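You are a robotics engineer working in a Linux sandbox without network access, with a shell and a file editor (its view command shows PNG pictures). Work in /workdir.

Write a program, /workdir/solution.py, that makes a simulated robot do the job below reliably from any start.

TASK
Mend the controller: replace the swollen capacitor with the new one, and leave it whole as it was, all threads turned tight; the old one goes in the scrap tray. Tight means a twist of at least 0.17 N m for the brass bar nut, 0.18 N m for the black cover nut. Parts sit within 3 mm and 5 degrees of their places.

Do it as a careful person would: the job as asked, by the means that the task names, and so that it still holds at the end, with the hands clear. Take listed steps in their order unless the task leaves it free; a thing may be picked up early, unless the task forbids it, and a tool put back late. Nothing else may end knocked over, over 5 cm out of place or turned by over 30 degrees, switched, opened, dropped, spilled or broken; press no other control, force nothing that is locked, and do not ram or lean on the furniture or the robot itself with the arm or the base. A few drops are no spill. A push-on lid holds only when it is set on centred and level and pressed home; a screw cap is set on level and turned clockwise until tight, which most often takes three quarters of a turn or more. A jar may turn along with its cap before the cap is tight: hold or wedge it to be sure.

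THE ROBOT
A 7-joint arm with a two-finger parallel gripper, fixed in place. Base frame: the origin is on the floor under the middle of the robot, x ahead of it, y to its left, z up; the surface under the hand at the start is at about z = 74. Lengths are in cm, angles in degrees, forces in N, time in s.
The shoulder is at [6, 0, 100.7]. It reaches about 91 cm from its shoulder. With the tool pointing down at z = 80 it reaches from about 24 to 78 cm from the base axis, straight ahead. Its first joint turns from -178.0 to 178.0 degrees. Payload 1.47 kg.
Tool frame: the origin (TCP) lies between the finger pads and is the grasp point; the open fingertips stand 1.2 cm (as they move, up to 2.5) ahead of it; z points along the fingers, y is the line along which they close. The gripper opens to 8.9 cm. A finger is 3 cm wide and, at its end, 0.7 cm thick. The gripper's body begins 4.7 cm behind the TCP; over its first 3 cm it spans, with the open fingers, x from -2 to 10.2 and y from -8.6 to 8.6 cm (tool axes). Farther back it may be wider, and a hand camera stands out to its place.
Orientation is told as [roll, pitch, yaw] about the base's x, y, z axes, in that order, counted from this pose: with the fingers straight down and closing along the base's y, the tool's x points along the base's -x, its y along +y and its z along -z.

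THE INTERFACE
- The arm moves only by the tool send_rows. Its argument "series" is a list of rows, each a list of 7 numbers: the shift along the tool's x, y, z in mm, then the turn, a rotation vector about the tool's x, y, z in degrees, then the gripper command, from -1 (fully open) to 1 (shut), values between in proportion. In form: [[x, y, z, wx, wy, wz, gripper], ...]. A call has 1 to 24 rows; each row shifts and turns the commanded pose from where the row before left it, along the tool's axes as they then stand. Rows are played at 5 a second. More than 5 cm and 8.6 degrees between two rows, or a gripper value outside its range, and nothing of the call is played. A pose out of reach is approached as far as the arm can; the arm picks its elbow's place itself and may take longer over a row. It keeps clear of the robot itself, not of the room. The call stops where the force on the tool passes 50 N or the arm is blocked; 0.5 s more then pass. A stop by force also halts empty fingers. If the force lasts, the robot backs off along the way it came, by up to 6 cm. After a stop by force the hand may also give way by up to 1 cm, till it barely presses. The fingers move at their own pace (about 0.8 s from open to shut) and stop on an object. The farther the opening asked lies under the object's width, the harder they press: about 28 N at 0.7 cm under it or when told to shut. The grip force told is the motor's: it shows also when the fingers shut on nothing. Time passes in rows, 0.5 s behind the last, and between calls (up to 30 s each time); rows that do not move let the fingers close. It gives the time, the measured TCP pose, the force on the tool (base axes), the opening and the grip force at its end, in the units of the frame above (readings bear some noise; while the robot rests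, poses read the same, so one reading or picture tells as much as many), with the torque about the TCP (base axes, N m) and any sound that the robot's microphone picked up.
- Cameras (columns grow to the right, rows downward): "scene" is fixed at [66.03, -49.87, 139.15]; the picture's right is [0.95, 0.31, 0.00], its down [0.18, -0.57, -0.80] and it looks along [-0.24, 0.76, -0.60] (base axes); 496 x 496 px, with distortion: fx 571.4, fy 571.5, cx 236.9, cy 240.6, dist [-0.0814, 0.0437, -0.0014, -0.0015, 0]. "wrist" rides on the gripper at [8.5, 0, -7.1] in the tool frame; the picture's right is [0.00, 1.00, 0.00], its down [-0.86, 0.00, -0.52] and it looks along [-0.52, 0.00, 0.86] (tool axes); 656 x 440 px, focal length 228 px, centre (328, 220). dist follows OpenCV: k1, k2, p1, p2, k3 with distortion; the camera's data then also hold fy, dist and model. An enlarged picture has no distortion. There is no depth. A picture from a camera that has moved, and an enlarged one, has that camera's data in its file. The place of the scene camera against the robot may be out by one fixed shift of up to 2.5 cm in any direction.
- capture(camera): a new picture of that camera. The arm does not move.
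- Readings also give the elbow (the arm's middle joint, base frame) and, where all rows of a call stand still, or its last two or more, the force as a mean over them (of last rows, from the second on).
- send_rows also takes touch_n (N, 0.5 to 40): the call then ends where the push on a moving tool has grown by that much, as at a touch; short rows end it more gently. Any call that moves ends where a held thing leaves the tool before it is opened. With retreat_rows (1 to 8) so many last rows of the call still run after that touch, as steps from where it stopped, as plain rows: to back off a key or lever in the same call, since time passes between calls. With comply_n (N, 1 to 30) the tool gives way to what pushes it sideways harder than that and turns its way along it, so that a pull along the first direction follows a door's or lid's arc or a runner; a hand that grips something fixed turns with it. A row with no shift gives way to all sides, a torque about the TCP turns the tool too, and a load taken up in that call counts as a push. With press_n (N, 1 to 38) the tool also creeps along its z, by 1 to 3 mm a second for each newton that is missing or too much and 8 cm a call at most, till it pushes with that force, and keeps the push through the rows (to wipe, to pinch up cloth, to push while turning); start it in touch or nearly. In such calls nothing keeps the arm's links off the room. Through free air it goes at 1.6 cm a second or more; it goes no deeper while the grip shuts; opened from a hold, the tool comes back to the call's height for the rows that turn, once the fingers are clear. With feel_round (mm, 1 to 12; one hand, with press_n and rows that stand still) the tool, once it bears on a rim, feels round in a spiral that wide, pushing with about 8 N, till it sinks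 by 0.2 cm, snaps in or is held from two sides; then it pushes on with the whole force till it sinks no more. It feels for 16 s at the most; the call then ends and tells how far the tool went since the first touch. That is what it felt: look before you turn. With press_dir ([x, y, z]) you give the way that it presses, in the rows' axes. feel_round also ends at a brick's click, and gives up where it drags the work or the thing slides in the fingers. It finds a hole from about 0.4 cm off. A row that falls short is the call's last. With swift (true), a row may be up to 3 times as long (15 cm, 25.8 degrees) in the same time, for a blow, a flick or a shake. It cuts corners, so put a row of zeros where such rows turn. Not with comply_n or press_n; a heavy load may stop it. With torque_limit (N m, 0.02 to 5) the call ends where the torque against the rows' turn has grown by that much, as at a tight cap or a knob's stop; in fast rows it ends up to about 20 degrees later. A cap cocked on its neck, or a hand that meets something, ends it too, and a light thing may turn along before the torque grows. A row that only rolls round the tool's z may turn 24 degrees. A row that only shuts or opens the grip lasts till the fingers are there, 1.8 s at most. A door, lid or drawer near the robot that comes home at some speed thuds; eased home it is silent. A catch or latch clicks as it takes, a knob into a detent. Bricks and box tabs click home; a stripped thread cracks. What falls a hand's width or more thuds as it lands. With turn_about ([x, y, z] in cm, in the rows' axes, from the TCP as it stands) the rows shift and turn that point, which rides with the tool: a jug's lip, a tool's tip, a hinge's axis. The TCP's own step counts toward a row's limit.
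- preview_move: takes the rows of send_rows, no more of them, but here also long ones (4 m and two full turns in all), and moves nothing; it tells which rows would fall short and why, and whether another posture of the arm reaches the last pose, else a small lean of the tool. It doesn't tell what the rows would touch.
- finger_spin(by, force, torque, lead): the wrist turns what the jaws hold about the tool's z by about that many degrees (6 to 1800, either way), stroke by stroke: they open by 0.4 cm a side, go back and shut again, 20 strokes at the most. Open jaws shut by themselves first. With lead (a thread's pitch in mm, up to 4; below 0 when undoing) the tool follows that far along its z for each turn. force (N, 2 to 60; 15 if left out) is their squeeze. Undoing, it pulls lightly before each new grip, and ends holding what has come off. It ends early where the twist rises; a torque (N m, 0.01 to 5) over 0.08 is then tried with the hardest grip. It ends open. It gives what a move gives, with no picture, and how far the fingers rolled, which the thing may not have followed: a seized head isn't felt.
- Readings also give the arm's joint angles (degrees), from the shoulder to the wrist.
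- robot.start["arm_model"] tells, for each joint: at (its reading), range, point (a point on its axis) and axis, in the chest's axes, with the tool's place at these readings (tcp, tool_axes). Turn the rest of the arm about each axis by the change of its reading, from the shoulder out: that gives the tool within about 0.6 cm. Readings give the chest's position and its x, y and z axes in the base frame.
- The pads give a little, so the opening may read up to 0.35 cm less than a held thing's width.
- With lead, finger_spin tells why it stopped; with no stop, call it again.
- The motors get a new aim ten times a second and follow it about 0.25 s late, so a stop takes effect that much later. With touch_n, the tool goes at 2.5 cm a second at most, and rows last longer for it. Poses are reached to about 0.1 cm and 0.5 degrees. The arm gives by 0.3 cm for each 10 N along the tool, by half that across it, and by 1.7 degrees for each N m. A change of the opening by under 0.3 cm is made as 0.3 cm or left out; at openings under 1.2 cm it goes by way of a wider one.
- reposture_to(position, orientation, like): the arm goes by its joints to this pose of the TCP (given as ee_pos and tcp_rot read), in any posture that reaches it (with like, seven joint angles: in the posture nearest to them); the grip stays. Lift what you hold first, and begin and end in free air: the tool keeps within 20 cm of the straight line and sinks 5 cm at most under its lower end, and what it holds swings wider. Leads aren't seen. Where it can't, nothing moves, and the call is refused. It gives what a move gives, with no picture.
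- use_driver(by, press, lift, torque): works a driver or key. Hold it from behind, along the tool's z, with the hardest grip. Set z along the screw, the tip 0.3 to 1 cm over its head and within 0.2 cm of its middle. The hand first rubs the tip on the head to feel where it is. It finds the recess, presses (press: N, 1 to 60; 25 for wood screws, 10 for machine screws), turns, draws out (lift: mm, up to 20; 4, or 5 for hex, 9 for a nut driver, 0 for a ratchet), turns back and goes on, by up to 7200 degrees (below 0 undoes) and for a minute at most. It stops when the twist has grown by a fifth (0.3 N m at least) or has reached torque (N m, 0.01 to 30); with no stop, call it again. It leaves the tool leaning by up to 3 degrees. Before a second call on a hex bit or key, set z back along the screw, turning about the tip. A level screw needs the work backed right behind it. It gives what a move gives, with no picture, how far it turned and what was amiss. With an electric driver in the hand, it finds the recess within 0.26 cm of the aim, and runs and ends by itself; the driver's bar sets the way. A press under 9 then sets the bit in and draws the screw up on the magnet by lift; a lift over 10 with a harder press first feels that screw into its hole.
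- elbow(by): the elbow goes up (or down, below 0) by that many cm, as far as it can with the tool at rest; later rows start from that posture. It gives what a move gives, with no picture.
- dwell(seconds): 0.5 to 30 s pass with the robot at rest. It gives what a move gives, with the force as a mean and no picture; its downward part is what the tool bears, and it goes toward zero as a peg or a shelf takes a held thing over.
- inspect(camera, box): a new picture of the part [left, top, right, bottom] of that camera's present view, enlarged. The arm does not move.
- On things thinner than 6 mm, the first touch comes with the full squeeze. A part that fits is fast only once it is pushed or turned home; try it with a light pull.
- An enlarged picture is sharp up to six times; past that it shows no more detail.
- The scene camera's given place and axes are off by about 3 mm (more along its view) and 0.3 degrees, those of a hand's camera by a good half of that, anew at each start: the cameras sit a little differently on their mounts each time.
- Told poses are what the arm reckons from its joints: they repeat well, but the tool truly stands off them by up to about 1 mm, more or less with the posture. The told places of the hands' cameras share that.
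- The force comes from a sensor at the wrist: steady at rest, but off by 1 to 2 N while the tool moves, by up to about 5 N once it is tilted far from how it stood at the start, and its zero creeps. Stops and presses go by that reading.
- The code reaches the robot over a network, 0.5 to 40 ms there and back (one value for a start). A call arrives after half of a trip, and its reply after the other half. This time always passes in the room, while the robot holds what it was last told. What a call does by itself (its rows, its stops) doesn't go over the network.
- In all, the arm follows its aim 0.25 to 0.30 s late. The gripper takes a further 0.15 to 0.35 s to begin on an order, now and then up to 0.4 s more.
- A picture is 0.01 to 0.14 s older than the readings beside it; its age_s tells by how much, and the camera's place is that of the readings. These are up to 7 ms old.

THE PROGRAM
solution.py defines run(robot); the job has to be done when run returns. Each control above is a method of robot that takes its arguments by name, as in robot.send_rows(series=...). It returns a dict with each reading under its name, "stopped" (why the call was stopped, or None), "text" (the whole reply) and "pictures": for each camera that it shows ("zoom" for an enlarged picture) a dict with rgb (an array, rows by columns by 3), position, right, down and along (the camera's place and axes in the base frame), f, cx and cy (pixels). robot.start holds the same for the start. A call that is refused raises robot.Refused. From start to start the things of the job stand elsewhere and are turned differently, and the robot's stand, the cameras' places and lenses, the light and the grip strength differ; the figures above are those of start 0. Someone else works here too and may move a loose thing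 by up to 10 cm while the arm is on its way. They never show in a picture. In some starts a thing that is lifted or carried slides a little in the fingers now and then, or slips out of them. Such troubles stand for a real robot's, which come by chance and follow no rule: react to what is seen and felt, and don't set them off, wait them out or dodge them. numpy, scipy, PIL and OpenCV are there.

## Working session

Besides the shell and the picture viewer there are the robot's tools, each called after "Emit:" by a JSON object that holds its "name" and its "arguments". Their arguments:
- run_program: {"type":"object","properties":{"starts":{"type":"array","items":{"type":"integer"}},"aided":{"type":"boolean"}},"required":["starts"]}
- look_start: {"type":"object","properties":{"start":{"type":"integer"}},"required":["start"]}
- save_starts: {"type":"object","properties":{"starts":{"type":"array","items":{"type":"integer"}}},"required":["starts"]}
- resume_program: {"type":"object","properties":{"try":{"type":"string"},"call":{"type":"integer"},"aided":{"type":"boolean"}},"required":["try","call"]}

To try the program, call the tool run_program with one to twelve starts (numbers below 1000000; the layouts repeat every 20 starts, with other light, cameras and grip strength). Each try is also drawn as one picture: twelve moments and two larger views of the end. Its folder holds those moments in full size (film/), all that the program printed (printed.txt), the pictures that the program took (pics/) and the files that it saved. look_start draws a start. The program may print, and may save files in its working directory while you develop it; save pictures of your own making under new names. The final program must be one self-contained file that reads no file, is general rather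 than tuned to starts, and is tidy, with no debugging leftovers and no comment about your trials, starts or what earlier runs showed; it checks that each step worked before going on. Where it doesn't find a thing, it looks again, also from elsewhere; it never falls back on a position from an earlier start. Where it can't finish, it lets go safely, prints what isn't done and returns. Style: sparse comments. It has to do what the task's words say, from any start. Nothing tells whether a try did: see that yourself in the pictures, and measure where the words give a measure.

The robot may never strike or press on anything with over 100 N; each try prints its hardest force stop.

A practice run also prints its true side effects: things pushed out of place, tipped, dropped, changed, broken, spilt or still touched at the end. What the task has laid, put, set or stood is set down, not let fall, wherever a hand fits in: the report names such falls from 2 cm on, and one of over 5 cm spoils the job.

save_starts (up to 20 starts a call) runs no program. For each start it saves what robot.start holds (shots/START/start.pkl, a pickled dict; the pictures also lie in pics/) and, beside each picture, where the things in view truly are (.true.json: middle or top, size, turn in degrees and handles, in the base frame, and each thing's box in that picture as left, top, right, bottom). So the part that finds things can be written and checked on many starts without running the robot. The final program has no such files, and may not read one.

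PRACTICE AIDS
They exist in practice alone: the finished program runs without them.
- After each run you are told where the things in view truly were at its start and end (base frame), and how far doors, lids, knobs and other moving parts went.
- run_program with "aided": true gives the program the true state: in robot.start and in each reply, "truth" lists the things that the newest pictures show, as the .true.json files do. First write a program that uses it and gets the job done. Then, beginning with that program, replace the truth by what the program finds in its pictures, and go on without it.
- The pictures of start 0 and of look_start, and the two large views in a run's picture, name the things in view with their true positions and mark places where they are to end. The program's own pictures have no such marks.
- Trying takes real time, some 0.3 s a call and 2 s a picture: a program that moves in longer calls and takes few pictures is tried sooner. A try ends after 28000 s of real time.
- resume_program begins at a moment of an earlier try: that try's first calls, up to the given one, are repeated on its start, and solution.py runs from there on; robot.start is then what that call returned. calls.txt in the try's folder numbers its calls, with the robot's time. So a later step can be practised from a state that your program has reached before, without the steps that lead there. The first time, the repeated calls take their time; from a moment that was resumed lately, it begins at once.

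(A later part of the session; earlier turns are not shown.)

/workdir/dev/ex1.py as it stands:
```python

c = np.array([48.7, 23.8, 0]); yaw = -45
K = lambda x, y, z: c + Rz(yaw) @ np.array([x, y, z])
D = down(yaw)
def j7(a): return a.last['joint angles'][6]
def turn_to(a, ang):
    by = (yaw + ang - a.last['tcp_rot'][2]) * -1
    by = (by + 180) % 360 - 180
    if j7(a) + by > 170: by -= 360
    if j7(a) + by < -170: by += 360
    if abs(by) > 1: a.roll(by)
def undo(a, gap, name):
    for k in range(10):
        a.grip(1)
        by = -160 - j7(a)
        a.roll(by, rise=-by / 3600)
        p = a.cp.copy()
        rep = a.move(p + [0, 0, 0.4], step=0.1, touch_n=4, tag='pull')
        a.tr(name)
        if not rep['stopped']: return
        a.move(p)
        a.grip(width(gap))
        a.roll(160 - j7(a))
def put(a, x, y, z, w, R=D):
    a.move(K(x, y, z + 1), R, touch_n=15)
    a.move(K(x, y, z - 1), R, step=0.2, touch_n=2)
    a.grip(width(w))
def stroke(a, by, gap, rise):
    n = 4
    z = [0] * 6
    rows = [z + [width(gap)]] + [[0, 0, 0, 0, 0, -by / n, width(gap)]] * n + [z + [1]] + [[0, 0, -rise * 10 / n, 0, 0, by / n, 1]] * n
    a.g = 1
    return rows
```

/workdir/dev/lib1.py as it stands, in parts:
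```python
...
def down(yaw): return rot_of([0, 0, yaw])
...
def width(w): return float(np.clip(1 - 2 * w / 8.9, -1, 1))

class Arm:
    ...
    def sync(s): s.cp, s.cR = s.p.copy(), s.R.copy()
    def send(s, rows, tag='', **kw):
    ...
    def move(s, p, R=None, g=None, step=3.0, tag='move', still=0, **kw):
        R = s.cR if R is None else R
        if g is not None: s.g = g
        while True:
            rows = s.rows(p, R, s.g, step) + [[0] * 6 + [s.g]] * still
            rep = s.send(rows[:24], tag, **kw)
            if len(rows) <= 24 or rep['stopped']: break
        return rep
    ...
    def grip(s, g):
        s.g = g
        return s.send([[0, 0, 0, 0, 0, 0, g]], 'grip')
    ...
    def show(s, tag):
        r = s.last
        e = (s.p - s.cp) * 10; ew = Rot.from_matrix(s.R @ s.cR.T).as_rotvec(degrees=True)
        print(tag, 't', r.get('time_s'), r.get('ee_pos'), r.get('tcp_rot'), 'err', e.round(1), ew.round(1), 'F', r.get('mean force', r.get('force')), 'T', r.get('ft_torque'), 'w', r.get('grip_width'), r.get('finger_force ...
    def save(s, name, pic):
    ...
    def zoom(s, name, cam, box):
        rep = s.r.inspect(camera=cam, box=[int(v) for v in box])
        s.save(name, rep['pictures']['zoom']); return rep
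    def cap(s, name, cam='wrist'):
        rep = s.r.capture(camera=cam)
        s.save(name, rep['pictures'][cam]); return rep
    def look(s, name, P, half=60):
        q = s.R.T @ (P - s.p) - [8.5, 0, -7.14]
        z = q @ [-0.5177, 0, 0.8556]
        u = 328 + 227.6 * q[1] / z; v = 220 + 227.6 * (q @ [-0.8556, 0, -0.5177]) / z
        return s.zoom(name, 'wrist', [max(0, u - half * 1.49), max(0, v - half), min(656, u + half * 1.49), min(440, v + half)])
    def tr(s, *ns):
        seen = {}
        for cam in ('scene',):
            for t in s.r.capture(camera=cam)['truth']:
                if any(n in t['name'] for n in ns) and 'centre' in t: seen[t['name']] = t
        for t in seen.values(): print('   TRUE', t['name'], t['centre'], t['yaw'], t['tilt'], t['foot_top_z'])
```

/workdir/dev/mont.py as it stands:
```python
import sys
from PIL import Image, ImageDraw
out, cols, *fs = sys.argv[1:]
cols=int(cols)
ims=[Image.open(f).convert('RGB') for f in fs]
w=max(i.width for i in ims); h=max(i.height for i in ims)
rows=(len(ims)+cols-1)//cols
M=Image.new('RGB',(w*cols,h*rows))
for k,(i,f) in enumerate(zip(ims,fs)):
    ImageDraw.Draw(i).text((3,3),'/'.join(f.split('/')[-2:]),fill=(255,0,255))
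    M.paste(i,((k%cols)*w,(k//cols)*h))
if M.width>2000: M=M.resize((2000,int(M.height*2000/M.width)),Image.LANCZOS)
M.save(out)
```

```bash
cd /workdir; cd runs/008_start0; cut -c1-170 printed.txt; python3 ../../dev/mont.py ../../pics/a.png 3 b2s.png bar1.png bar2.png bar3.png cap0.png cap0s.png
```

```text
roll t 128.8 [43.11, 21.31, 83.66] [0.0, -0.1, -92.9] err [-0.  -0.2  0.1] [-0.1  0.   0.1] F [-2.7, -0.2, 1.1] T [0.02, -0.08, -0.03] w 2.48 27.7 j7 -55.8 
stroke t 135.9 [43.11, 21.4, 83.72] [0.0, -0.1, -92.7] err [-0.   0.7  0.2] [-0.1  0.   0.3] F [-0.9, 2.4, 0.0] T [0.04, -0.04, -0.02] w 2.44 27.8 j7 -55.9 
stroke t 142.8 [43.12, 21.37, 83.81] [-0.2, 0.1, -92.9] err [0.1 0.4 0.7] [0.1 0.2 0.1] F [-0.2, 0.4, 0.1] T [-0.01, -0.01, -0.03] w 2.48 27.8 j7 -56.2 
stroke t 149.5 [43.13, 21.35, 83.9] [-0.1, 0.0, -93.1] err [0.2 0.2 1.1] [ 0.   0.1 -0.1] F [-0.1, -0.1, 0.1] T [0.02, -0.01, 0.01] w 2.48 27.6 j7 -55.9 
stroke t 157.7 [43.1, 21.36, 83.94] [-0.1, -0.1, -93.2] err [-0.1  0.3  1. ] [-0.1  0.1 -0.2] F [0.1, 0.3, -0.1] T [0.03, -0.02, 0.01] w 2.44 28.2 j7 -55.6 
stroke t 164.6 [43.12, 21.4, 84.13] [-0.2, 0.1, -92.8] err [0.1 0.7 2.5] [0.1 0.2 0.2] F [-1.5, 2.5, 0.3] T [-0.01, 0.0, -0.03] w 2.48 28.2 j7 -56.3 
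stroke t 171.8 [43.12, 21.41, 84.24] [-0.1, 0.1, -92.6] err [0.1 0.8 3.1] [0.1 0.1 0.4] F [-1.3, 2.2, 0.2] T [0.04, -0.02, -0.03] w 2.44 28.3 j7 -56.6 
pull t 173.0 [43.11, 21.4, 84.24] [0.1, 0.2, -92.6] err [-0.   0.7  0. ] [ 0.2 -0.1  0.4] F [-0.8, 2.3, 0.1] T [0.03, -0.03, 0.02] w 2.44 28.3 j7 -56.5 stopped in row 4: 
   TRUE brass bar nut [43.1, 21.3, 82.0] -76.0 0 [81.1, 82.8]
   TRUE controller chassis [48.7, 23.8, 80.1] -45.0 0 [74.9, 85.3]
stroke t 180.7 [43.11, 21.36, 83.94] [-0.1, 0.1, -92.9] err [-0.   0.3 -0.4] [0.1 0.1 0.1] F [0.6, 0.6, 0.1] T [0.01, 0.0, -0.02] w 2.48 28.2 j7 -56.2 
pull t 182.2 [43.11, 21.36, 83.94] [-0.1, 0.1, -93.0] err [-0.   0.3  0. ] [0.1 0.1 0. ] F [-0.5, -0.3, 0.1] T [0.0, 0.03, 0.02] w 2.48 27.6 j7 -56.0 stopped in row 5: th
   TRUE brass bar nut [43.1, 21.3, 82.0] 90.0 0 [81.2, 82.9]
   TRUE controller chassis [48.7, 23.8, 80.1] -45.0 0 [74.9, 85.3]
stroke t 191.1 [43.11, 21.34, 83.96] [-0.1, -0.1, -92.9] err [-0.   0.1 -0.6] [-0.1  0.1  0.1] F [-0.1, -0.2, 0.1] T [0.0, 0.0, 0.0] w 2.48 27.7 j7 -55.9 
pull t 192.3 [43.11, 21.34, 83.96] [-0.1, -0.1, -93.1] err [-0.   0.1  0. ] [-0.1  0.1 -0.1] F [-0.2, -0.2, 0.0] T [0.02, 0.0, 0.01] w 2.48 28.0 j7 -55.8 stopped in row 3
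   TRUE brass bar nut [43.1, 21.3, 82.1] -102.0 0 [81.2, 82.9]
   TRUE controller chassis [48.7, 23.8, 80.1] -45.0 0 [74.9, 85.3]
stroke t 201.0 [43.11, 21.37, 84.19] [0.0, 0.1, -93.0] err [-0.   0.4  1.2] [ 0.1 -0.  -0. ] F [-0.7, 2.3, 0.0] T [0.04, 0.01, 0.0] w 2.48 28.2 j7 -56.1 
pull t 202.3 [43.11, 21.37, 84.19] [0.1, 0.1, -92.9] err [-0.   0.4  0. ] [ 0.1 -0.1  0.1] F [-0.1, 0.6, 0.0] T [0.03, -0.02, 0.02] w 2.48 28.2 j7 -56.1 stopped in row 4:
   TRUE brass bar nut [43.1, 21.3, 82.1] 66.0 0 [81.3, 83.0]
   TRUE controller chassis [48.7, 23.8, 80.1] -45.0 0 [74.9, 85.3]
stroke t 210.0 [43.12, 21.37, 84.14] [-0.2, 0.1, -92.6] err [0.1 0.4 0.2] [0.1 0.2 0.4] F [-1.1, 1.8, 0.1] T [0.02, 0.01, -0.03] w 2.48 28.0 j7 -56.6 
pull t 211.2 [43.12, 21.37, 84.14] [-0.2, 0.1, -92.8] err [0.1 0.4 0. ] [0.1 0.2 0.2] F [-0.3, 0.5, 0.0] T [0.02, -0.02, 0.01] w 2.48 27.6 j7 -56.4 stopped in row 3: the 
   TRUE brass bar nut [43.1, 21.3, 82.2] -127.0 0 [81.3, 83.0]
   TRUE controller chassis [48.7, 23.8, 80.1] -45.0 0 [74.9, 85.3]
stroke t 219.9 [43.11, 21.37, 84.07] [0.1, 0.1, -92.9] err [-0.   0.4 -0.9] [ 0.1 -0.1  0.1] F [0.1, 0.2, 0.1] T [0.02, 0.01, -0.03] w 2.4 27.8 j7 -56.0 
pull t 221.1 [43.11, 21.37, 84.07] [0.1, 0.1, -93.0] err [-0.   0.4  0. ] [ 0.1 -0.1 -0. ] F [-0.1, -0.1, 0.1] T [0.01, 0.02, 0.02] w 2.4 27.9 j7 -55.9 stopped in row 3: 
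   TRUE brass bar nut [43.1, 21.3, 82.2] 41.0 0 [81.4, 83.1]
   TRUE controller chassis [48.7, 23.8, 80.1] -45.0 0 [74.9, 85.3]
stroke t 230.0 [43.12, 21.39, 84.33] [-0.1, 0.1, -92.7] err [0.1 0.6 1.2] [0.1 0.1 0.3] F [-1.2, 2.4, -0.1] T [0.02, -0.02, -0.03] w 2.48 28.4 j7 -56.5 
pull t 231.2 [43.12, 21.39, 84.33] [-0.1, 0.1, -92.6] err [0.1 0.6 0. ] [0.1 0.1 0.4] F [-0.3, 0.5, 0.0] T [0.0, -0.01, 0.01] w 2.48 28.5 j7 -56.6 stopped in row 3: the f
   TRUE brass bar nut [43.1, 21.3, 82.2] -150.0 0 [81.4, 83.1]
   TRUE controller chassis [48.7, 23.8, 80.1] -45.0 0 [74.9, 85.3]
stroke t 238.7 [43.14, 21.35, 84.31] [-0.1, 0.0, -93.1] err [0.3 0.2 0.5] [ 0.   0.1 -0.1] F [0.0, -0.1, 0.0] T [-0.01, 0.01, -0.01] w 2.44 28.0 j7 -56.0 
pull t 241.1 [43.15, 21.36, 84.55] [-0.1, 0.0, -93.1] err [ 0.4  0.3 -1.1] [ 0.   0.1 -0.1] F [0.0, 0.1, -0.4] T [-0.01, -0.01, -0.01] w 2.44 28.2 j7 -56.1 
   TRUE brass bar nut [43.2, 21.3, 82.5] 17.0 0 [81.7, 83.4]
   TRUE controller chassis [48.7, 23.8, 80.1] -45.0 0 [74.9, 85.3]
move t 241.8 [43.11, 21.35, 86.87] [-0.1, 0.0, -93.1] err [-0.   0.2 -1.3] [ 0.   0.1 -0.1] F [0.2, 0.3, -0.2] T [-0.04, 0.04, -0.01] w 2.44 28.3 j7 -57.1 
roll t 243.0 [43.16, 21.36, 86.9] [-0.1, 0.0, -44.9] err [ 0.5  0.3 -1. ] [-0.1  0.1 -0. ] F [0.1, -0.1, -0.4] T [0.02, 0.01, -0.02] w 2.44 28.2 j7 -105.2 
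move t 244.6 [44.12, 9.32, 86.97] [-0.1, 0.1, -45.1] err [ 0.2  0.2 -0.3] [ 0.   0.1 -0.1] F [0.0, 0.1, -0.2] T [-0.01, 0.0, -0.01] w 2.44 28.2 j7 -122.2 
move t 248.4 [44.13, 9.33, 78.71] [-0.1, 0.1, -45.0] err [ 0.3  0.3 -0.9] [0.  0.1 0. ] F [0.0, 0.0, -0.3] T [0.01, 0.0, 0.0] w 2.44 28.1 j7 -120.0 
move t 250.3 [44.12, 9.32, 77.78] [-0.1, 0.1, -45.0] err [0.2 0.2 0. ] [0.  0.1 0. ] F [-0.3, -0.1, 0.6] T [0.0, -0.02, 0.0] w 2.44 28.2 j7 -119.6 stopped in row 7: the f
grip t 251.4 [44.12, 9.32, 77.77] [-0.1, 0.1, -45.0] err [ 0.2  0.2 -0.1] [0.  0.1 0. ] F [0.03, 0.0, 0.09] T [0.02, -0.01, 0.0] w 3.56 0.1 j7 -119.6 
move t 253.0 [44.04, 9.3, 90.02] [-0.1, 0.0, -45.0] err [-0.6 -0.   0.2] [-0.1  0.1  0. ] F [-0.2, -0.1, 0.1] T [0.01, -0.02, -0.01] w 3.56 0.0 j7 -122.6 
move t 254.7 [46.12, 24.35, 89.94] [-0.1, -0.1, -45.0] err [ 0.4  0.6 -0.6] [-0.1 -0.  -0. ] F [0.3, 0.1, -0.3] T [0.0, 0.02, -0.01] w 2.56 0.0 j7 -102.3 
roll t 256.1 [46.12, 24.27, 90.01] [-0.1, -0.1, -135.0] err [ 0.4 -0.2  0.1] [ 0.   0.1 -0. ] F [0.1, 0.0, 0.2] T [0.01, 0.0, -0.02] w 2.56 0.0 j7 -12.9 
move t 259.3 [46.09, 24.24, 83.48] [-0.1, -0.1, -134.9] err [ 0.1 -0.5 -0.7] [-0.   0.1  0.1] F [0.0, 0.0, 0.1] T [0.0, 0.0, -0.01] w 2.56 0.0 j7 -11.2 
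grip t 260.6 [46.09, 24.24, 83.48] [-0.1, -0.2, -134.9] err [ 0.1 -0.5 -0.7] [-0.1  0.2  0.1] F [-0.01, -0.02, 0.17] T [0.02, -0.02, -0.01] w 1.2 27.1 j7 -11.2 
move t 263.0 [46.15, 24.25, 86.95] [-0.1, -0.2, -134.9] err [ 0.7 -0.4 -0.5] [-0.1  0.2  0.1] F [0.1, 0.0, -0.7] T [0.01, 0.01, 0.0] w 1.2 27.6 j7 -12.2 
move t 264.7 [34.22, 19.2, 87.94] [-0.1, -0.2, -134.9] err [ 0.2 -0.  -0.6] [-0.1  0.2  0.1] F [0.2, 0.2, -0.5] T [-0.01, 0.03, 0.0] w 1.2 27.8 j7 -15.8 
roll t 266.1 [34.28, 19.22, 87.96] [0.2, 0.1, -45.1] err [ 0.8  0.2 -0.4] [ 0.2 -0.1 -0. ] F [0.2, 0.1, -0.6] T [-0.01, 0.02, 0.0] w 1.2 27.9 j7 -101.3 
move t 270.2 [34.22, 19.21, 78.98] [0.1, 0.1, -44.9] err [ 0.2  0.1 -0.2] [0.1 0.  0.1] F [0.1, 0.1, -0.5] T [-0.01, 0.01, 0.0] w 1.2 27.8 j7 -101.3 
move t 272.1 [34.26, 19.22, 77.96] [0.1, 0.0, -44.9] err [0.6 0.2 0. ] [ 0.1 -0.1  0.1] F [0.0, 0.5, 0.0] T [-0.03, -0.01, 0.0] w 1.2 27.9 j7 -101.1 stopped in row 7: the
grip t 273.4 [34.26, 19.22, 77.97] [0.1, 0.0, -44.9] err [0.6 0.2 0.1] [ 0.1 -0.1  0.1] F [0.07, 0.14, 0.03] T [0.0, 0.02, 0.0] w 2.6 0.1 j7 -101.1 
move t 274.9 [34.23, 19.19, 90.06] [0.2, 0.0, -44.9] err [ 0.3 -0.1  0.6] [ 0.1 -0.1  0.1] F [0.2, 0.1, 0.0] T [-0.02, 0.02, -0.01] w 2.6 0.1 j7 -101.6 
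   TRUE red clamp bar [34.2, 19.2, 75.9] 45.0 0 [74.9, 76.9]
   TRUE brass bar nut [44.2, 9.3, 75.7] 65.0 0 [74.9, 76.6]
   TRUE black cover nut [25.3, 28.7, 75.9] -56.0 0 [74.9, 76.9]
   TRUE controller chassis [48.7, 23.8, 80.1] -45.0 0 [74.9, 85.3]
move t 276.5 [44.85, 25.5, 90.01] [0.0, 0.1, -44.9] err [ 0.4 -0.7  0.1] [0.1 0.1 0.1] F [0.2, 0.0, 0.1] T [0.01, 0.02, 0.0] w 6.0 0.0 j7 -101.8 
```

View /workdir/pics/a.png

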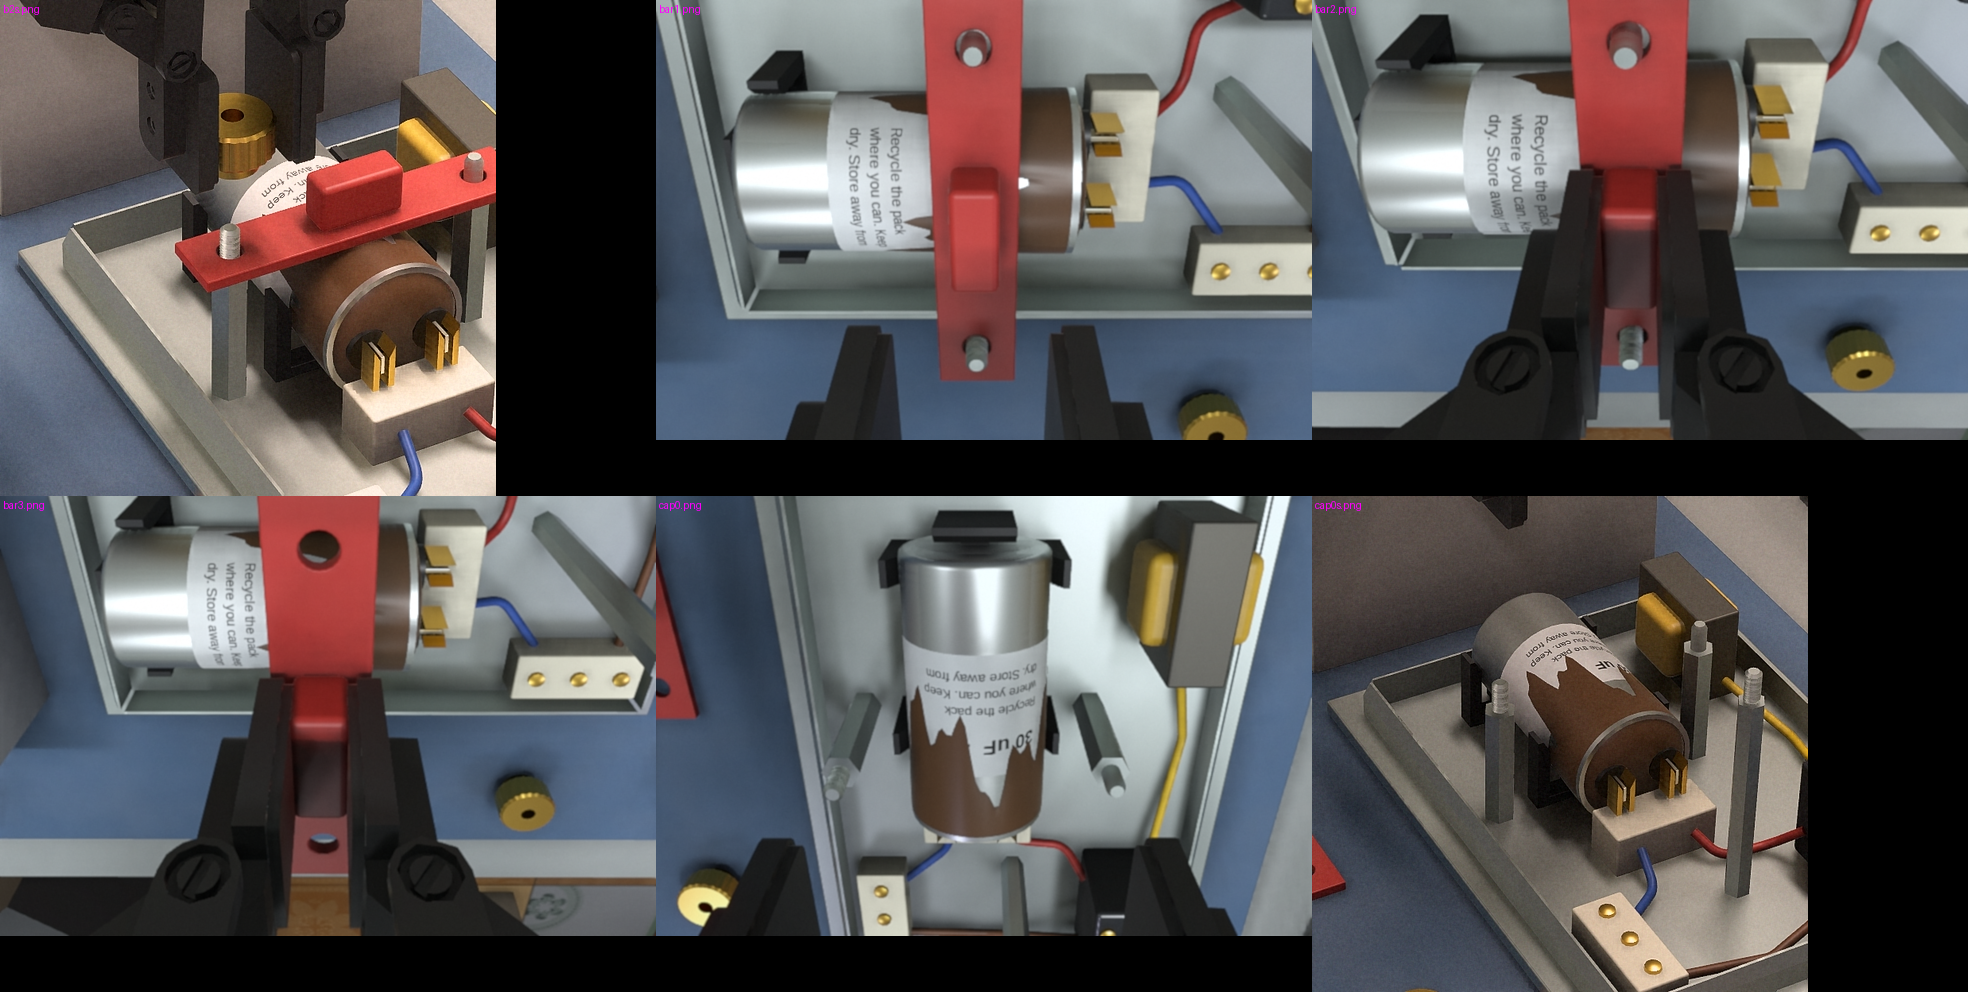

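```bash
cd /workdir; tail -4 runs/008_start0/calls.txt; sed -i "s/r.get('stopped') or ''/(r.get('stopped') or '')[:60]/" dev/lib1.py
cat dev/lib1.py dev/ex1.py > solution.py; cat >> solution.py <<'EOF'

def run(robot):
    a = Arm(robot)
    a.cp = K(-4, -1.5, 90); a.cR = D
    X = -4.6
    a.move(K(X, -1.5, 84), D, g=width(5.4))
    a.move(K(X, -1.5, 79.3), D, touch_n=5)
    a.cap('g0')
    a.grip(1)
    a.cap('g1'); a.zoom('g1s', 'scene', [200, 200, 310, 310])
    for k in range(8):
        rep = a.move(a.cp + [0, 0, 0.25], step=0.1, still=2)
        if k == 0: print(rep['text'])
    a.tr('swollen', 'chassis')
    a.zoom('g2s', 'scene', [200, 200, 310, 310])
    a.move(K(X, -1.5, 90.5), D)
    a.cap('g3'); a.look('g3z', K(X, -1.5, 89), 100)
    a.tr('swollen', 'chassis')
    a.move(K(X, -10.5, 90.5), D)
    a.move(K(23.5, -10.5, 90.5), D)
    put(a, 23.5, -10.5, 78.7, 5.4)
    a.move(K(23.5, -10.5, 90), D)
    a.cap('t0')
    a.tr('swollen', 'tray')
    a.move(K(0, -1.5, 90), D)
    a.look('e0', K(-3.5, -1.5, 77), 70)
    a.zoom('e0s', 'scene', [220, 220, 310, 310])
    a.move(K(8, -1.5, 89), D)
    a.look('e1', K(0, -1.5, 77), 70)
    a.move(K(-3.5, -4, 89), down(yaw - 90))
    a.look('e2', K(-3.5, -1.5, 77), 70)
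    a.move(K(22, 4.5, 90), D)
    a.look('n0', K(23, 4.5, 78), 70)
EOF
```

```text
133 275.0 s capture
134 276.5 s send_rows
135 276.5 s inspect
136 276.6 s inspect
```

Emit:
{"name": "resume_program", "arguments": {"try": "008_start0", "call": 134, "aided": true}}

```text
start 0: the program ran to its end; ended at 319 s after 37 calls; force stops 0; side effects: none; picture: runs/009_start0/film.png
truly, at the start (base frame, cm): new capacitor middle [68.2, 10.6, 77.5], turned 45.0 degrees; controller cover middle [48.7, 23.8, 81.1], turned -45.0 degrees; black cover nut middle [52.6, 19.9, 85.5], turned -45.0 degrees; scrap tray top [58.6, -0.9, 75.3], turned -45.0 degrees; blue kit board middle [45.8, 22.4, 76.0], turned -45.0 degrees; controller chassis middle [48.7, 23.8, 80.1], turned -45.0 degrees
truly, at the end (base frame, cm): new capacitor middle [68.2, 10.6, 77.5], turned 45.0 degrees; red clamp bar middle [34.2, 19.2, 75.9], turned 45.0 degrees; controller cover middle [30.9, 41.5, 80.5], turned -45.0 degrees; brass bar nut middle [44.2, 9.3, 75.7], turned 65.0 degrees; black cover nut middle [25.3, 28.7, 75.9], turned -56.0 degrees; swollen capacitor middle [58.8, -1.2, 77.5], turned 45.0 degrees; scrap tray top [58.6, -1.0, 75.3], turned -45.0 degrees; scrap tray middle [58.6, -1.0, 76.6], turned -45.0 degrees; controller chassis middle [48.7, 23.8, 80.1], turned -45.0 degrees; blue kit board middle [45.9, 22.4, 76.0], turned -45.0 degrees; controller leaflet middle [66.1, 43.1, 87.3], turned -50.0 degrees; folded work shirt middle [88.4, -16.2, 76.9], turned -44.0 degrees; folded work shirt middle [89.3, -14.6, 74.9], turned -46.0 degrees; blue work shirt middle [107.4, 25.8, 77.5], its own corners (two of the hem, then the upper outer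 ends) [[99.8, 37.7, 74.2], [114.6, 21.2, 74.1], [112.6, 29.7, 74.2], [100.7, 31.4, 77.9]], the middle of its top edge [108.4, 31.6, 76.6], 15% lying open
0.1 0.1] F [0.13, 0.2, -1.37] T [-0.02, 0.02, 0.0] w 4.48 28.3 j7 -100.5 
move t 293.3 [44.43, 25.95, 81.03] [0.0, 0.1, -44.9] err [ 0.4 -0.4 -0.2] [0.1 0.1 0.1] F [0.13, 0.14, -1.25] T [-0.01, 0.03, -0.01] w 4.48 27.5 j7 -100.5 
move t 294.8 [44.4, 25.95, 81.24] [0.0, 0.1, -44.9] err [ 0.1 -0.4 -0.6] [0.1 0.1 0.1] F [0.08, 0.15, -1.39] T [-0.02, 0.02, -0.01] w 4.48 28.5 j7 -100.5 
   TRUE swollen capacitor [45.2, 25.1, 80.1] 45.0 90 [77.8, 82.3]
   TRUE controller chassis [48.7, 23.8, 80.1] -45.0 0 [74.9, 85.3]
move t 296.2 [44.4, 25.93, 90.41] [0.0, 0.1, -44.9] err [ 0.1 -0.6 -0.9] [0.1 0.1 0.1] F [0.2, 0.2, -1.6] T [-0.02, 0.03, 0.0] w 4.48 28.1 j7 -101.0 
   TRUE swollen capacitor [45.3, 25.1, 89.2] 45.0 90 [87.0, 91.4]
   TRUE controller chassis [48.7, 23.8, 80.1] -45.0 0 [74.9, 85.3]
move t 297.5 [38.06, 19.59, 90.38] [0.1, 0.1, -44.9] err [ 0.4 -0.4 -1.2] [0.1 0.  0.1] F [0.1, 0.1, -1.5] T [-0.01, 0.02, -0.02] w 4.48 27.2 j7 -104.2 
move t 300.1 [57.99, -0.27, 90.46] [0.0, 0.1, -44.9] err [ 1.  -0.3 -0.4] [0.1 0.1 0.1] F [0.2, 0.2, -1.3] T [-0.03, 0.03, -0.01] w 4.48 27.3 j7 -138.2 
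move t 304.9 [57.9, -0.31, 79.65] [0.0, 0.1, -44.9] err [ 0.1 -0.7 -0.5] [0.1 0.1 0.1] F [0.2, 0.1, -1.3] T [-0.01, 0.03, -0.01] w 4.48 27.5 j7 -141.7 
move t 306.8 [57.95, -0.3, 78.69] [0.1, 0.1, -44.9] err [ 0.6 -0.6  0. ] [0.1 0.  0.1] F [0.7, 0.1, 0.0] T [0.03, 0.06, -0.01] w 4.48 27.7 j7 -142.0 stopped in row 7: the force on the tool changed by as much a
grip t 307.9 [57.95, -0.29, 78.69] [0.1, 0.1, -44.9] err [ 0.6 -0.5  0. ] [0.1 0.  0.1] F [0.27, 0.11, 0.11] T [-0.01, 0.03, 0.0] w 5.36 0.1 j7 -142.0 
move t 309.3 [57.93, -0.26, 89.98] [0.1, 0.1, -44.9] err [ 0.4 -0.2 -0.2] [0.1 0.  0.1] F [0.2, 0.3, -0.2] T [-0.04, 0.02, 0.0] w 5.36 0.1 j7 -138.5 
   TRUE swollen capacitor [58.8, -1.2, 77.5] 45.0 90 [75.3, 79.7]
   TRUE scrap tray [58.6, -1.0, 76.6] -45.0 0 [74.9, 78.4]
move t 311.7 [47.69, 22.64, 90.04] [0.0, 0.0, -44.9] err [ 0.5 -1.   0.4] [0.  0.  0.1] F [0.5, 0.0, -0.2] T [0.01, 0.06, 0.0] w 5.36 0.0 j7 -106.6 
move t 312.9 [53.39, 17.02, 89.1] [0.0, 0.2, -44.9] err [ 0.9 -0.6  1. ] [0.1 0.1 0.1] F [0.2, 0.2, 0.2] T [-0.03, 0.02, -0.01] w 5.36 0.1 j7 -116.3 
move t 315.9 [43.44, 23.38, 89.02] [0.1, 0.1, -135.0] err [ 0.4 -0.7  0.2] [ 0.  -0.1 -0. ] F [0.2, 0.1, 0.1] T [-0.01, 0.04, 0.0] w 5.36 0.0 j7 -13.0 
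move t 318.9 [67.46, 11.41, 90.02] [0.0, 0.3, -45.0] err [ 0.2 -0.2  0.2] [ 0.2  0.2 -0. ] F [0.1, 0.2, 0.4] T [-0.02, 0.0, -0.02] w 5.36 0.1 j7 -126.1
```

```bash
cd /workdir; cd runs/009_start0; cut -c1-170 printed.txt; python3 ../../dev/mont.py ../../pics/a.png 3 g1.png g1s.png g2s.png g3z.png t0.png e0.png e0s.png e1.png e2.png
```

```text
move t 278.2 [44.42, 25.97, 84.03] [0.1, 0.1, -44.9] err [ 0.3 -0.2  0.3] [0.1 0.  0.1] F [0.3, 0.1, 0.1] T [0.0, 0.03, 0.0] w 5.4 0.1 j7 -100.8 
move t 280.6 [44.36, 25.99, 79.31] [0.0, 0.1, -44.9] err [-0.3 -0.   0.1] [0.1 0.1 0.1] F [0.1, 0.1, 0.1] T [-0.01, 0.02, 0.0] w 5.4 0.1 j7 -100.3 
grip t 282.4 [44.41, 26.0, 79.31] [0.0, 0.1, -44.9] err [0.2 0.1 0.1] [0.1 0.1 0.1] F [0.17, 0.02, 0.19] T [-0.01, 0.0, 0.0] w 4.48 27.6 j7 -100.3 
move t 284.0 [44.5, 25.99, 79.54] [0.0, 0.1, -44.9] err [ 1.1 -0.  -0.1] [0.1 0.1 0.1] F [0.25, 0.05, -1.19] T [0.01, 0.04, 0.0] w 4.48 27.4 j7 -100.4 
time_s: 284.0
ee_pos: [44.5, 25.99, 79.54]
tcp_rot: [0.0, 0.1, -44.9]
force: [0.2, 0.0, -1.4]
mean force: [0.25, 0.05, -1.19]
ft_torque: [0.01, 0.04, 0.0]
grip_width: 4.48
finger_force: 27.4
joint angles: [31.5, 15.0, 2.5, 129.6, -1.0, 35.4, -100.4]
elbow: [16.7, 6.8, 127.6]
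joints allow a turn about the tool's z of: [320.0, -80.0]
chest position: [0.0, 0.01, 100.7]
chest axes: [[1.0, 0.0, 0.0], [0.0, 1.0, 0.0], [0.0, 0.0, 1.0]]
move t 285.6 [44.46, 25.98, 79.75] [0.0, 0.1, -44.9] err [ 0.7 -0.1 -0.5] [0.1 0.1 0.1] F [0.13, 0.18, -1.43] T [-0.02, 0.02, 0.0] w 4.48 28.0 j7 -100.4 
move t 287.1 [44.46, 25.98, 79.98] [0.0, 0.1, -44.9] err [ 0.7 -0.1 -0.7] [0.1 0.1 0.1] F [0.12, 0.04, -1.31] T [0.01, 0.01, 0.0] w 4.48 27.7 j7 -100.4 
move t 288.6 [44.46, 25.97, 80.3] [0.0, 0.1, -44.9] err [ 0.7 -0.2  0. ] [0.1 0.1 0.1] F [0.15, 0.12, -1.34] T [0.0, 0.04, -0.01] w 4.48 27.7 j7 -100.4 
move t 290.2 [44.44, 25.95, 80.51] [0.0, 0.1, -44.9] err [ 0.5 -0.4 -0.4] [0.1 0.1 0.1] F [0.2, 0.11, -1.39] T [-0.02, 0.04, 0.0] w 4.48 27.9 j7 -100.5 
move t 291.8 [44.43, 25.95, 80.76] [0.0, 0.1, -44.9] err [ 0.4 -0.4 -0.4] [0.1 0.1 0.1] F [0.13, 0.2, -1.37] T [-0.02, 0.02, 0.0] w 4.48 28.3 j7 -100.5 
move t 293.3 [44.43, 25.95, 81.03] [0.0, 0.1, -44.9] err [ 0.4 -0.4 -0.2] [0.1 0.1 0.1] F [0.13, 0.14, -1.25] T [-0.01, 0.03, -0.01] w 4.48 27.5 j7 -100.5 
move t 294.8 [44.4, 25.95, 81.24] [0.0, 0.1, -44.9] err [ 0.1 -0.4 -0.6] [0.1 0.1 0.1] F [0.08, 0.15, -1.39] T [-0.02, 0.02, -0.01] w 4.48 28.5 j7 -100.5 
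   TRUE swollen capacitor [45.2, 25.1, 80.1] 45.0 90 [77.8, 82.3]
   TRUE controller chassis [48.7, 23.8, 80.1] -45.0 0 [74.9, 85.3]
move t 296.2 [44.4, 25.93, 90.41] [0.0, 0.1, -44.9] err [ 0.1 -0.6 -0.9] [0.1 0.1 0.1] F [0.2, 0.2, -1.6] T [-0.02, 0.03, 0.0] w 4.48 28.1 j7 -101.0 
   TRUE swollen capacitor [45.3, 25.1, 89.2] 45.0 90 [87.0, 91.4]
   TRUE controller chassis [48.7, 23.8, 80.1] -45.0 0 [74.9, 85.3]
move t 297.5 [38.06, 19.59, 90.38] [0.1, 0.1, -44.9] err [ 0.4 -0.4 -1.2] [0.1 0.  0.1] F [0.1, 0.1, -1.5] T [-0.01, 0.02, -0.02] w 4.48 27.2 j7 -104.2 
move t 300.1 [57.99, -0.27, 90.46] [0.0, 0.1, -44.9] err [ 1.  -0.3 -0.4] [0.1 0.1 0.1] F [0.2, 0.2, -1.3] T [-0.03, 0.03, -0.01] w 4.48 27.3 j7 -138.2 
move t 304.9 [57.9, -0.31, 79.65] [0.0, 0.1, -44.9] err [ 0.1 -0.7 -0.5] [0.1 0.1 0.1] F [0.2, 0.1, -1.3] T [-0.01, 0.03, -0.01] w 4.48 27.5 j7 -141.7 
move t 306.8 [57.95, -0.3, 78.69] [0.1, 0.1, -44.9] err [ 0.6 -0.6  0. ] [0.1 0.  0.1] F [0.7, 0.1, 0.0] T [0.03, 0.06, -0.01] w 4.48 27.7 j7 -142.0 stopped in row 7: the
grip t 307.9 [57.95, -0.29, 78.69] [0.1, 0.1, -44.9] err [ 0.6 -0.5  0. ] [0.1 0.  0.1] F [0.27, 0.11, 0.11] T [-0.01, 0.03, 0.0] w 5.36 0.1 j7 -142.0 
move t 309.3 [57.93, -0.26, 89.98] [0.1, 0.1, -44.9] err [ 0.4 -0.2 -0.2] [0.1 0.  0.1] F [0.2, 0.3, -0.2] T [-0.04, 0.02, 0.0] w 5.36 0.1 j7 -138.5 
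   TRUE swollen capacitor [58.8, -1.2, 77.5] 45.0 90 [75.3, 79.7]
   TRUE scrap tray [58.6, -1.0, 76.6] -45.0 0 [74.9, 78.4]
move t 311.7 [47.69, 22.64, 90.04] [0.0, 0.0, -44.9] err [ 0.5 -1.   0.4] [0.  0.  0.1] F [0.5, 0.0, -0.2] T [0.01, 0.06, 0.0] w 5.36 0.0 j7 -106.6 
move t 312.9 [53.39, 17.02, 89.1] [0.0, 0.2, -44.9] err [ 0.9 -0.6  1. ] [0.1 0.1 0.1] F [0.2, 0.2, 0.2] T [-0.03, 0.02, -0.01] w 5.36 0.1 j7 -116.3 
move t 315.9 [43.44, 23.38, 89.02] [0.1, 0.1, -135.0] err [ 0.4 -0.7  0.2] [ 0.  -0.1 -0. ] F [0.2, 0.1, 0.1] T [-0.01, 0.04, 0.0] w 5.36 0.0 j7 -13.0 
move t 318.9 [67.46, 11.41, 90.02] [0.0, 0.3, -45.0] err [ 0.2 -0.2  0.2] [ 0.2  0.2 -0. ] F [0.1, 0.2, 0.4] T [-0.02, 0.0, -0.02] w 5.36 0.1 j7 -126.1 
```

View /workdir/pics/a.png

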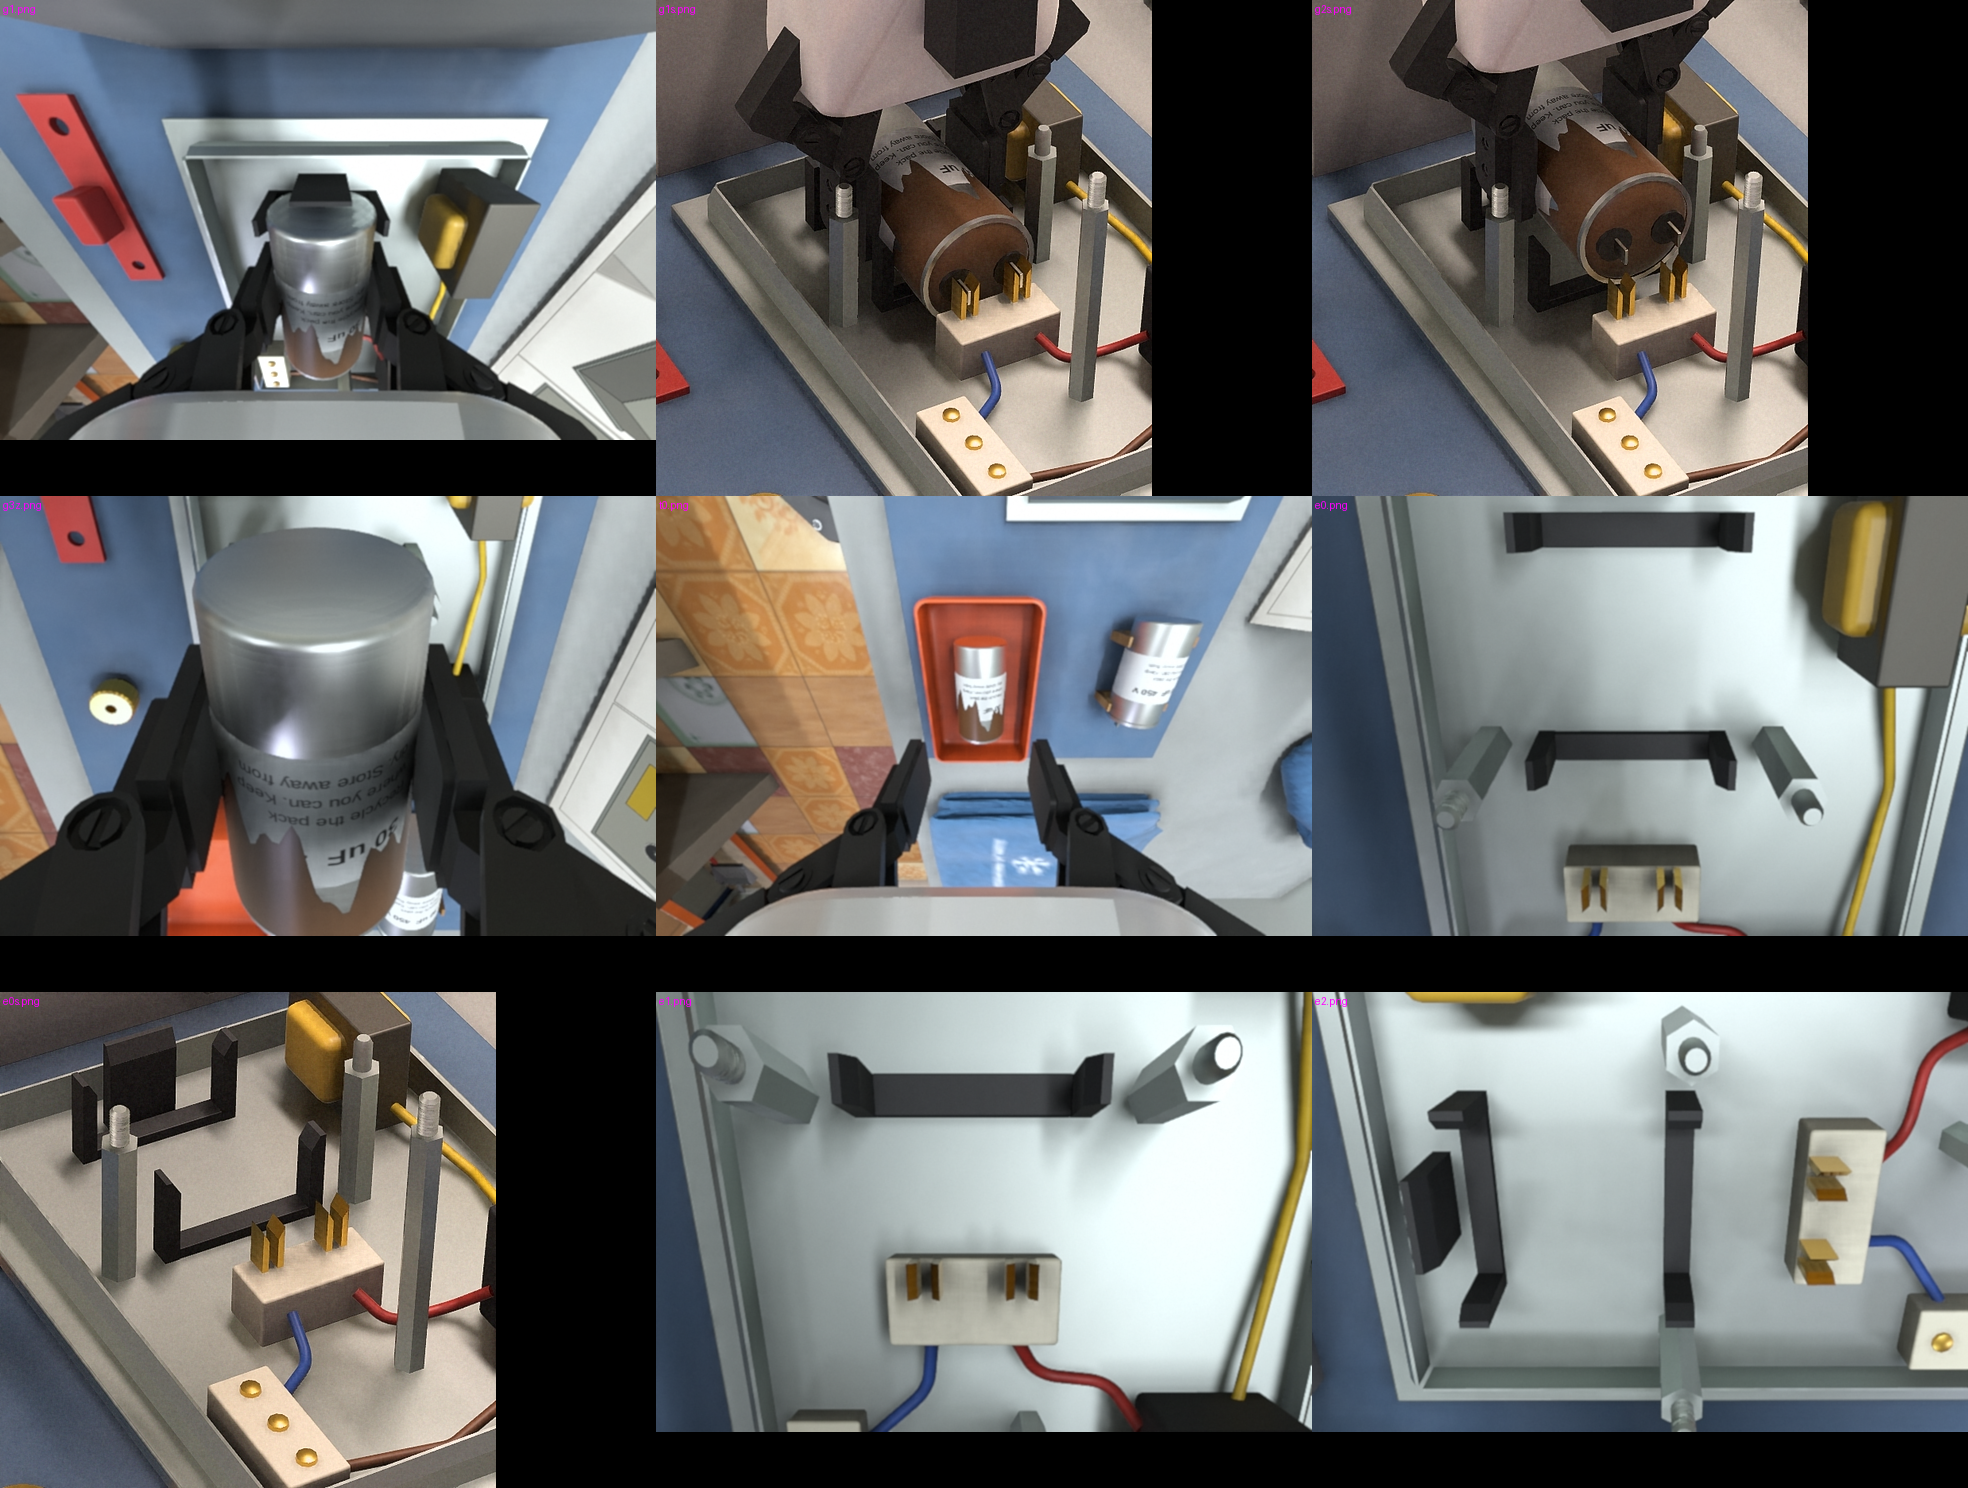

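```bash
cd /workdir; tail -2 runs/009_start0/calls.txt
cat dev/lib1.py dev/ex1.py > solution.py; cat >> solution.py <<'EOF'

def run(robot):
    a = Arm(robot)
    a.cp = K(22, 4.5, 90); a.cR = D
    a.move(K(21.95, 4.5, 82), D, g=width(5.6))
    a.move(K(21.95, 4.5, 78.7), D, touch_n=5)
    a.grip(1)
    a.cap('g1')
    a.move(K(21.95, 4.5, 81), D, step=0.5)
    a.move(K(21.95, 4.5, 90.5), D)
    a.look('g3z', a.p + [0, 0, -1.5], 100)
    a.move(K(-4.6, -1.5, 90.5), D)
    a.move(K(-4.6, -1.5, 83), D)
    a.zoom('g4s', 'scene', [200, 200, 310, 310])
    a.move(K(-4.6, -1.5, 78.5), D, step=0.2, touch_n=5)
    a.zoom('g5s', 'scene', [200, 200, 310, 310])
    a.grip(width(5.4))
    a.move(K(-4.6, -1.5, 90), D)
    a.tr('new', 'chassis')
    a.move(K(-7, -13.5, 90), D, g=width(2.6))
    a.move(K(-7, -13.5, 78.05), D, touch_n=5)
    a.grip(1)
    a.move(K(-7, -13.5, 86), D)
    turn_to(a, -90)
    a.move(K(-2.2, -1.5, 86))
    a.move(K(-2.2, -1.5, 83), step=0.2, touch_n=3)
    a.grip(width(2.6))
    a.move(K(-2.2, -1.5, 88))
    a.tr('red', 'chassis')
    a.move(K(7, -13.5, 88), D, g=width(3.6))
    a.move(K(7, -13.5, 77.85), D, touch_n=5)
    a.grip(1)
    a.move(K(7, -13.5, 86), D)
    a.move(K(-2.2, -5.7, 86), down(yaw - 48))
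    a.look('b0', K(-2.2, -5.7, 82.5), 50)
    a.move(K(-2.2, -5.7, 83.5), step=0.2, touch_n=2)
    a.tr('brass')
    a.zoom('b0s', 'scene', [200, 200, 290, 290])
    rep = a.send([[0, 0, 0, 0, 0, 21, 1]] * 4, 'turn', press_n=4); print(rep['text']); a.sync()
    a.tr('brass')
    p = a.cp.copy()
    rep = a.move(p + [0, 0, 0.4], step=0.1, touch_n=3, tag='pull')
    a.tr('brass')
EOF
```

```text
170 318.9 s send_rows
171 318.9 s inspect
```

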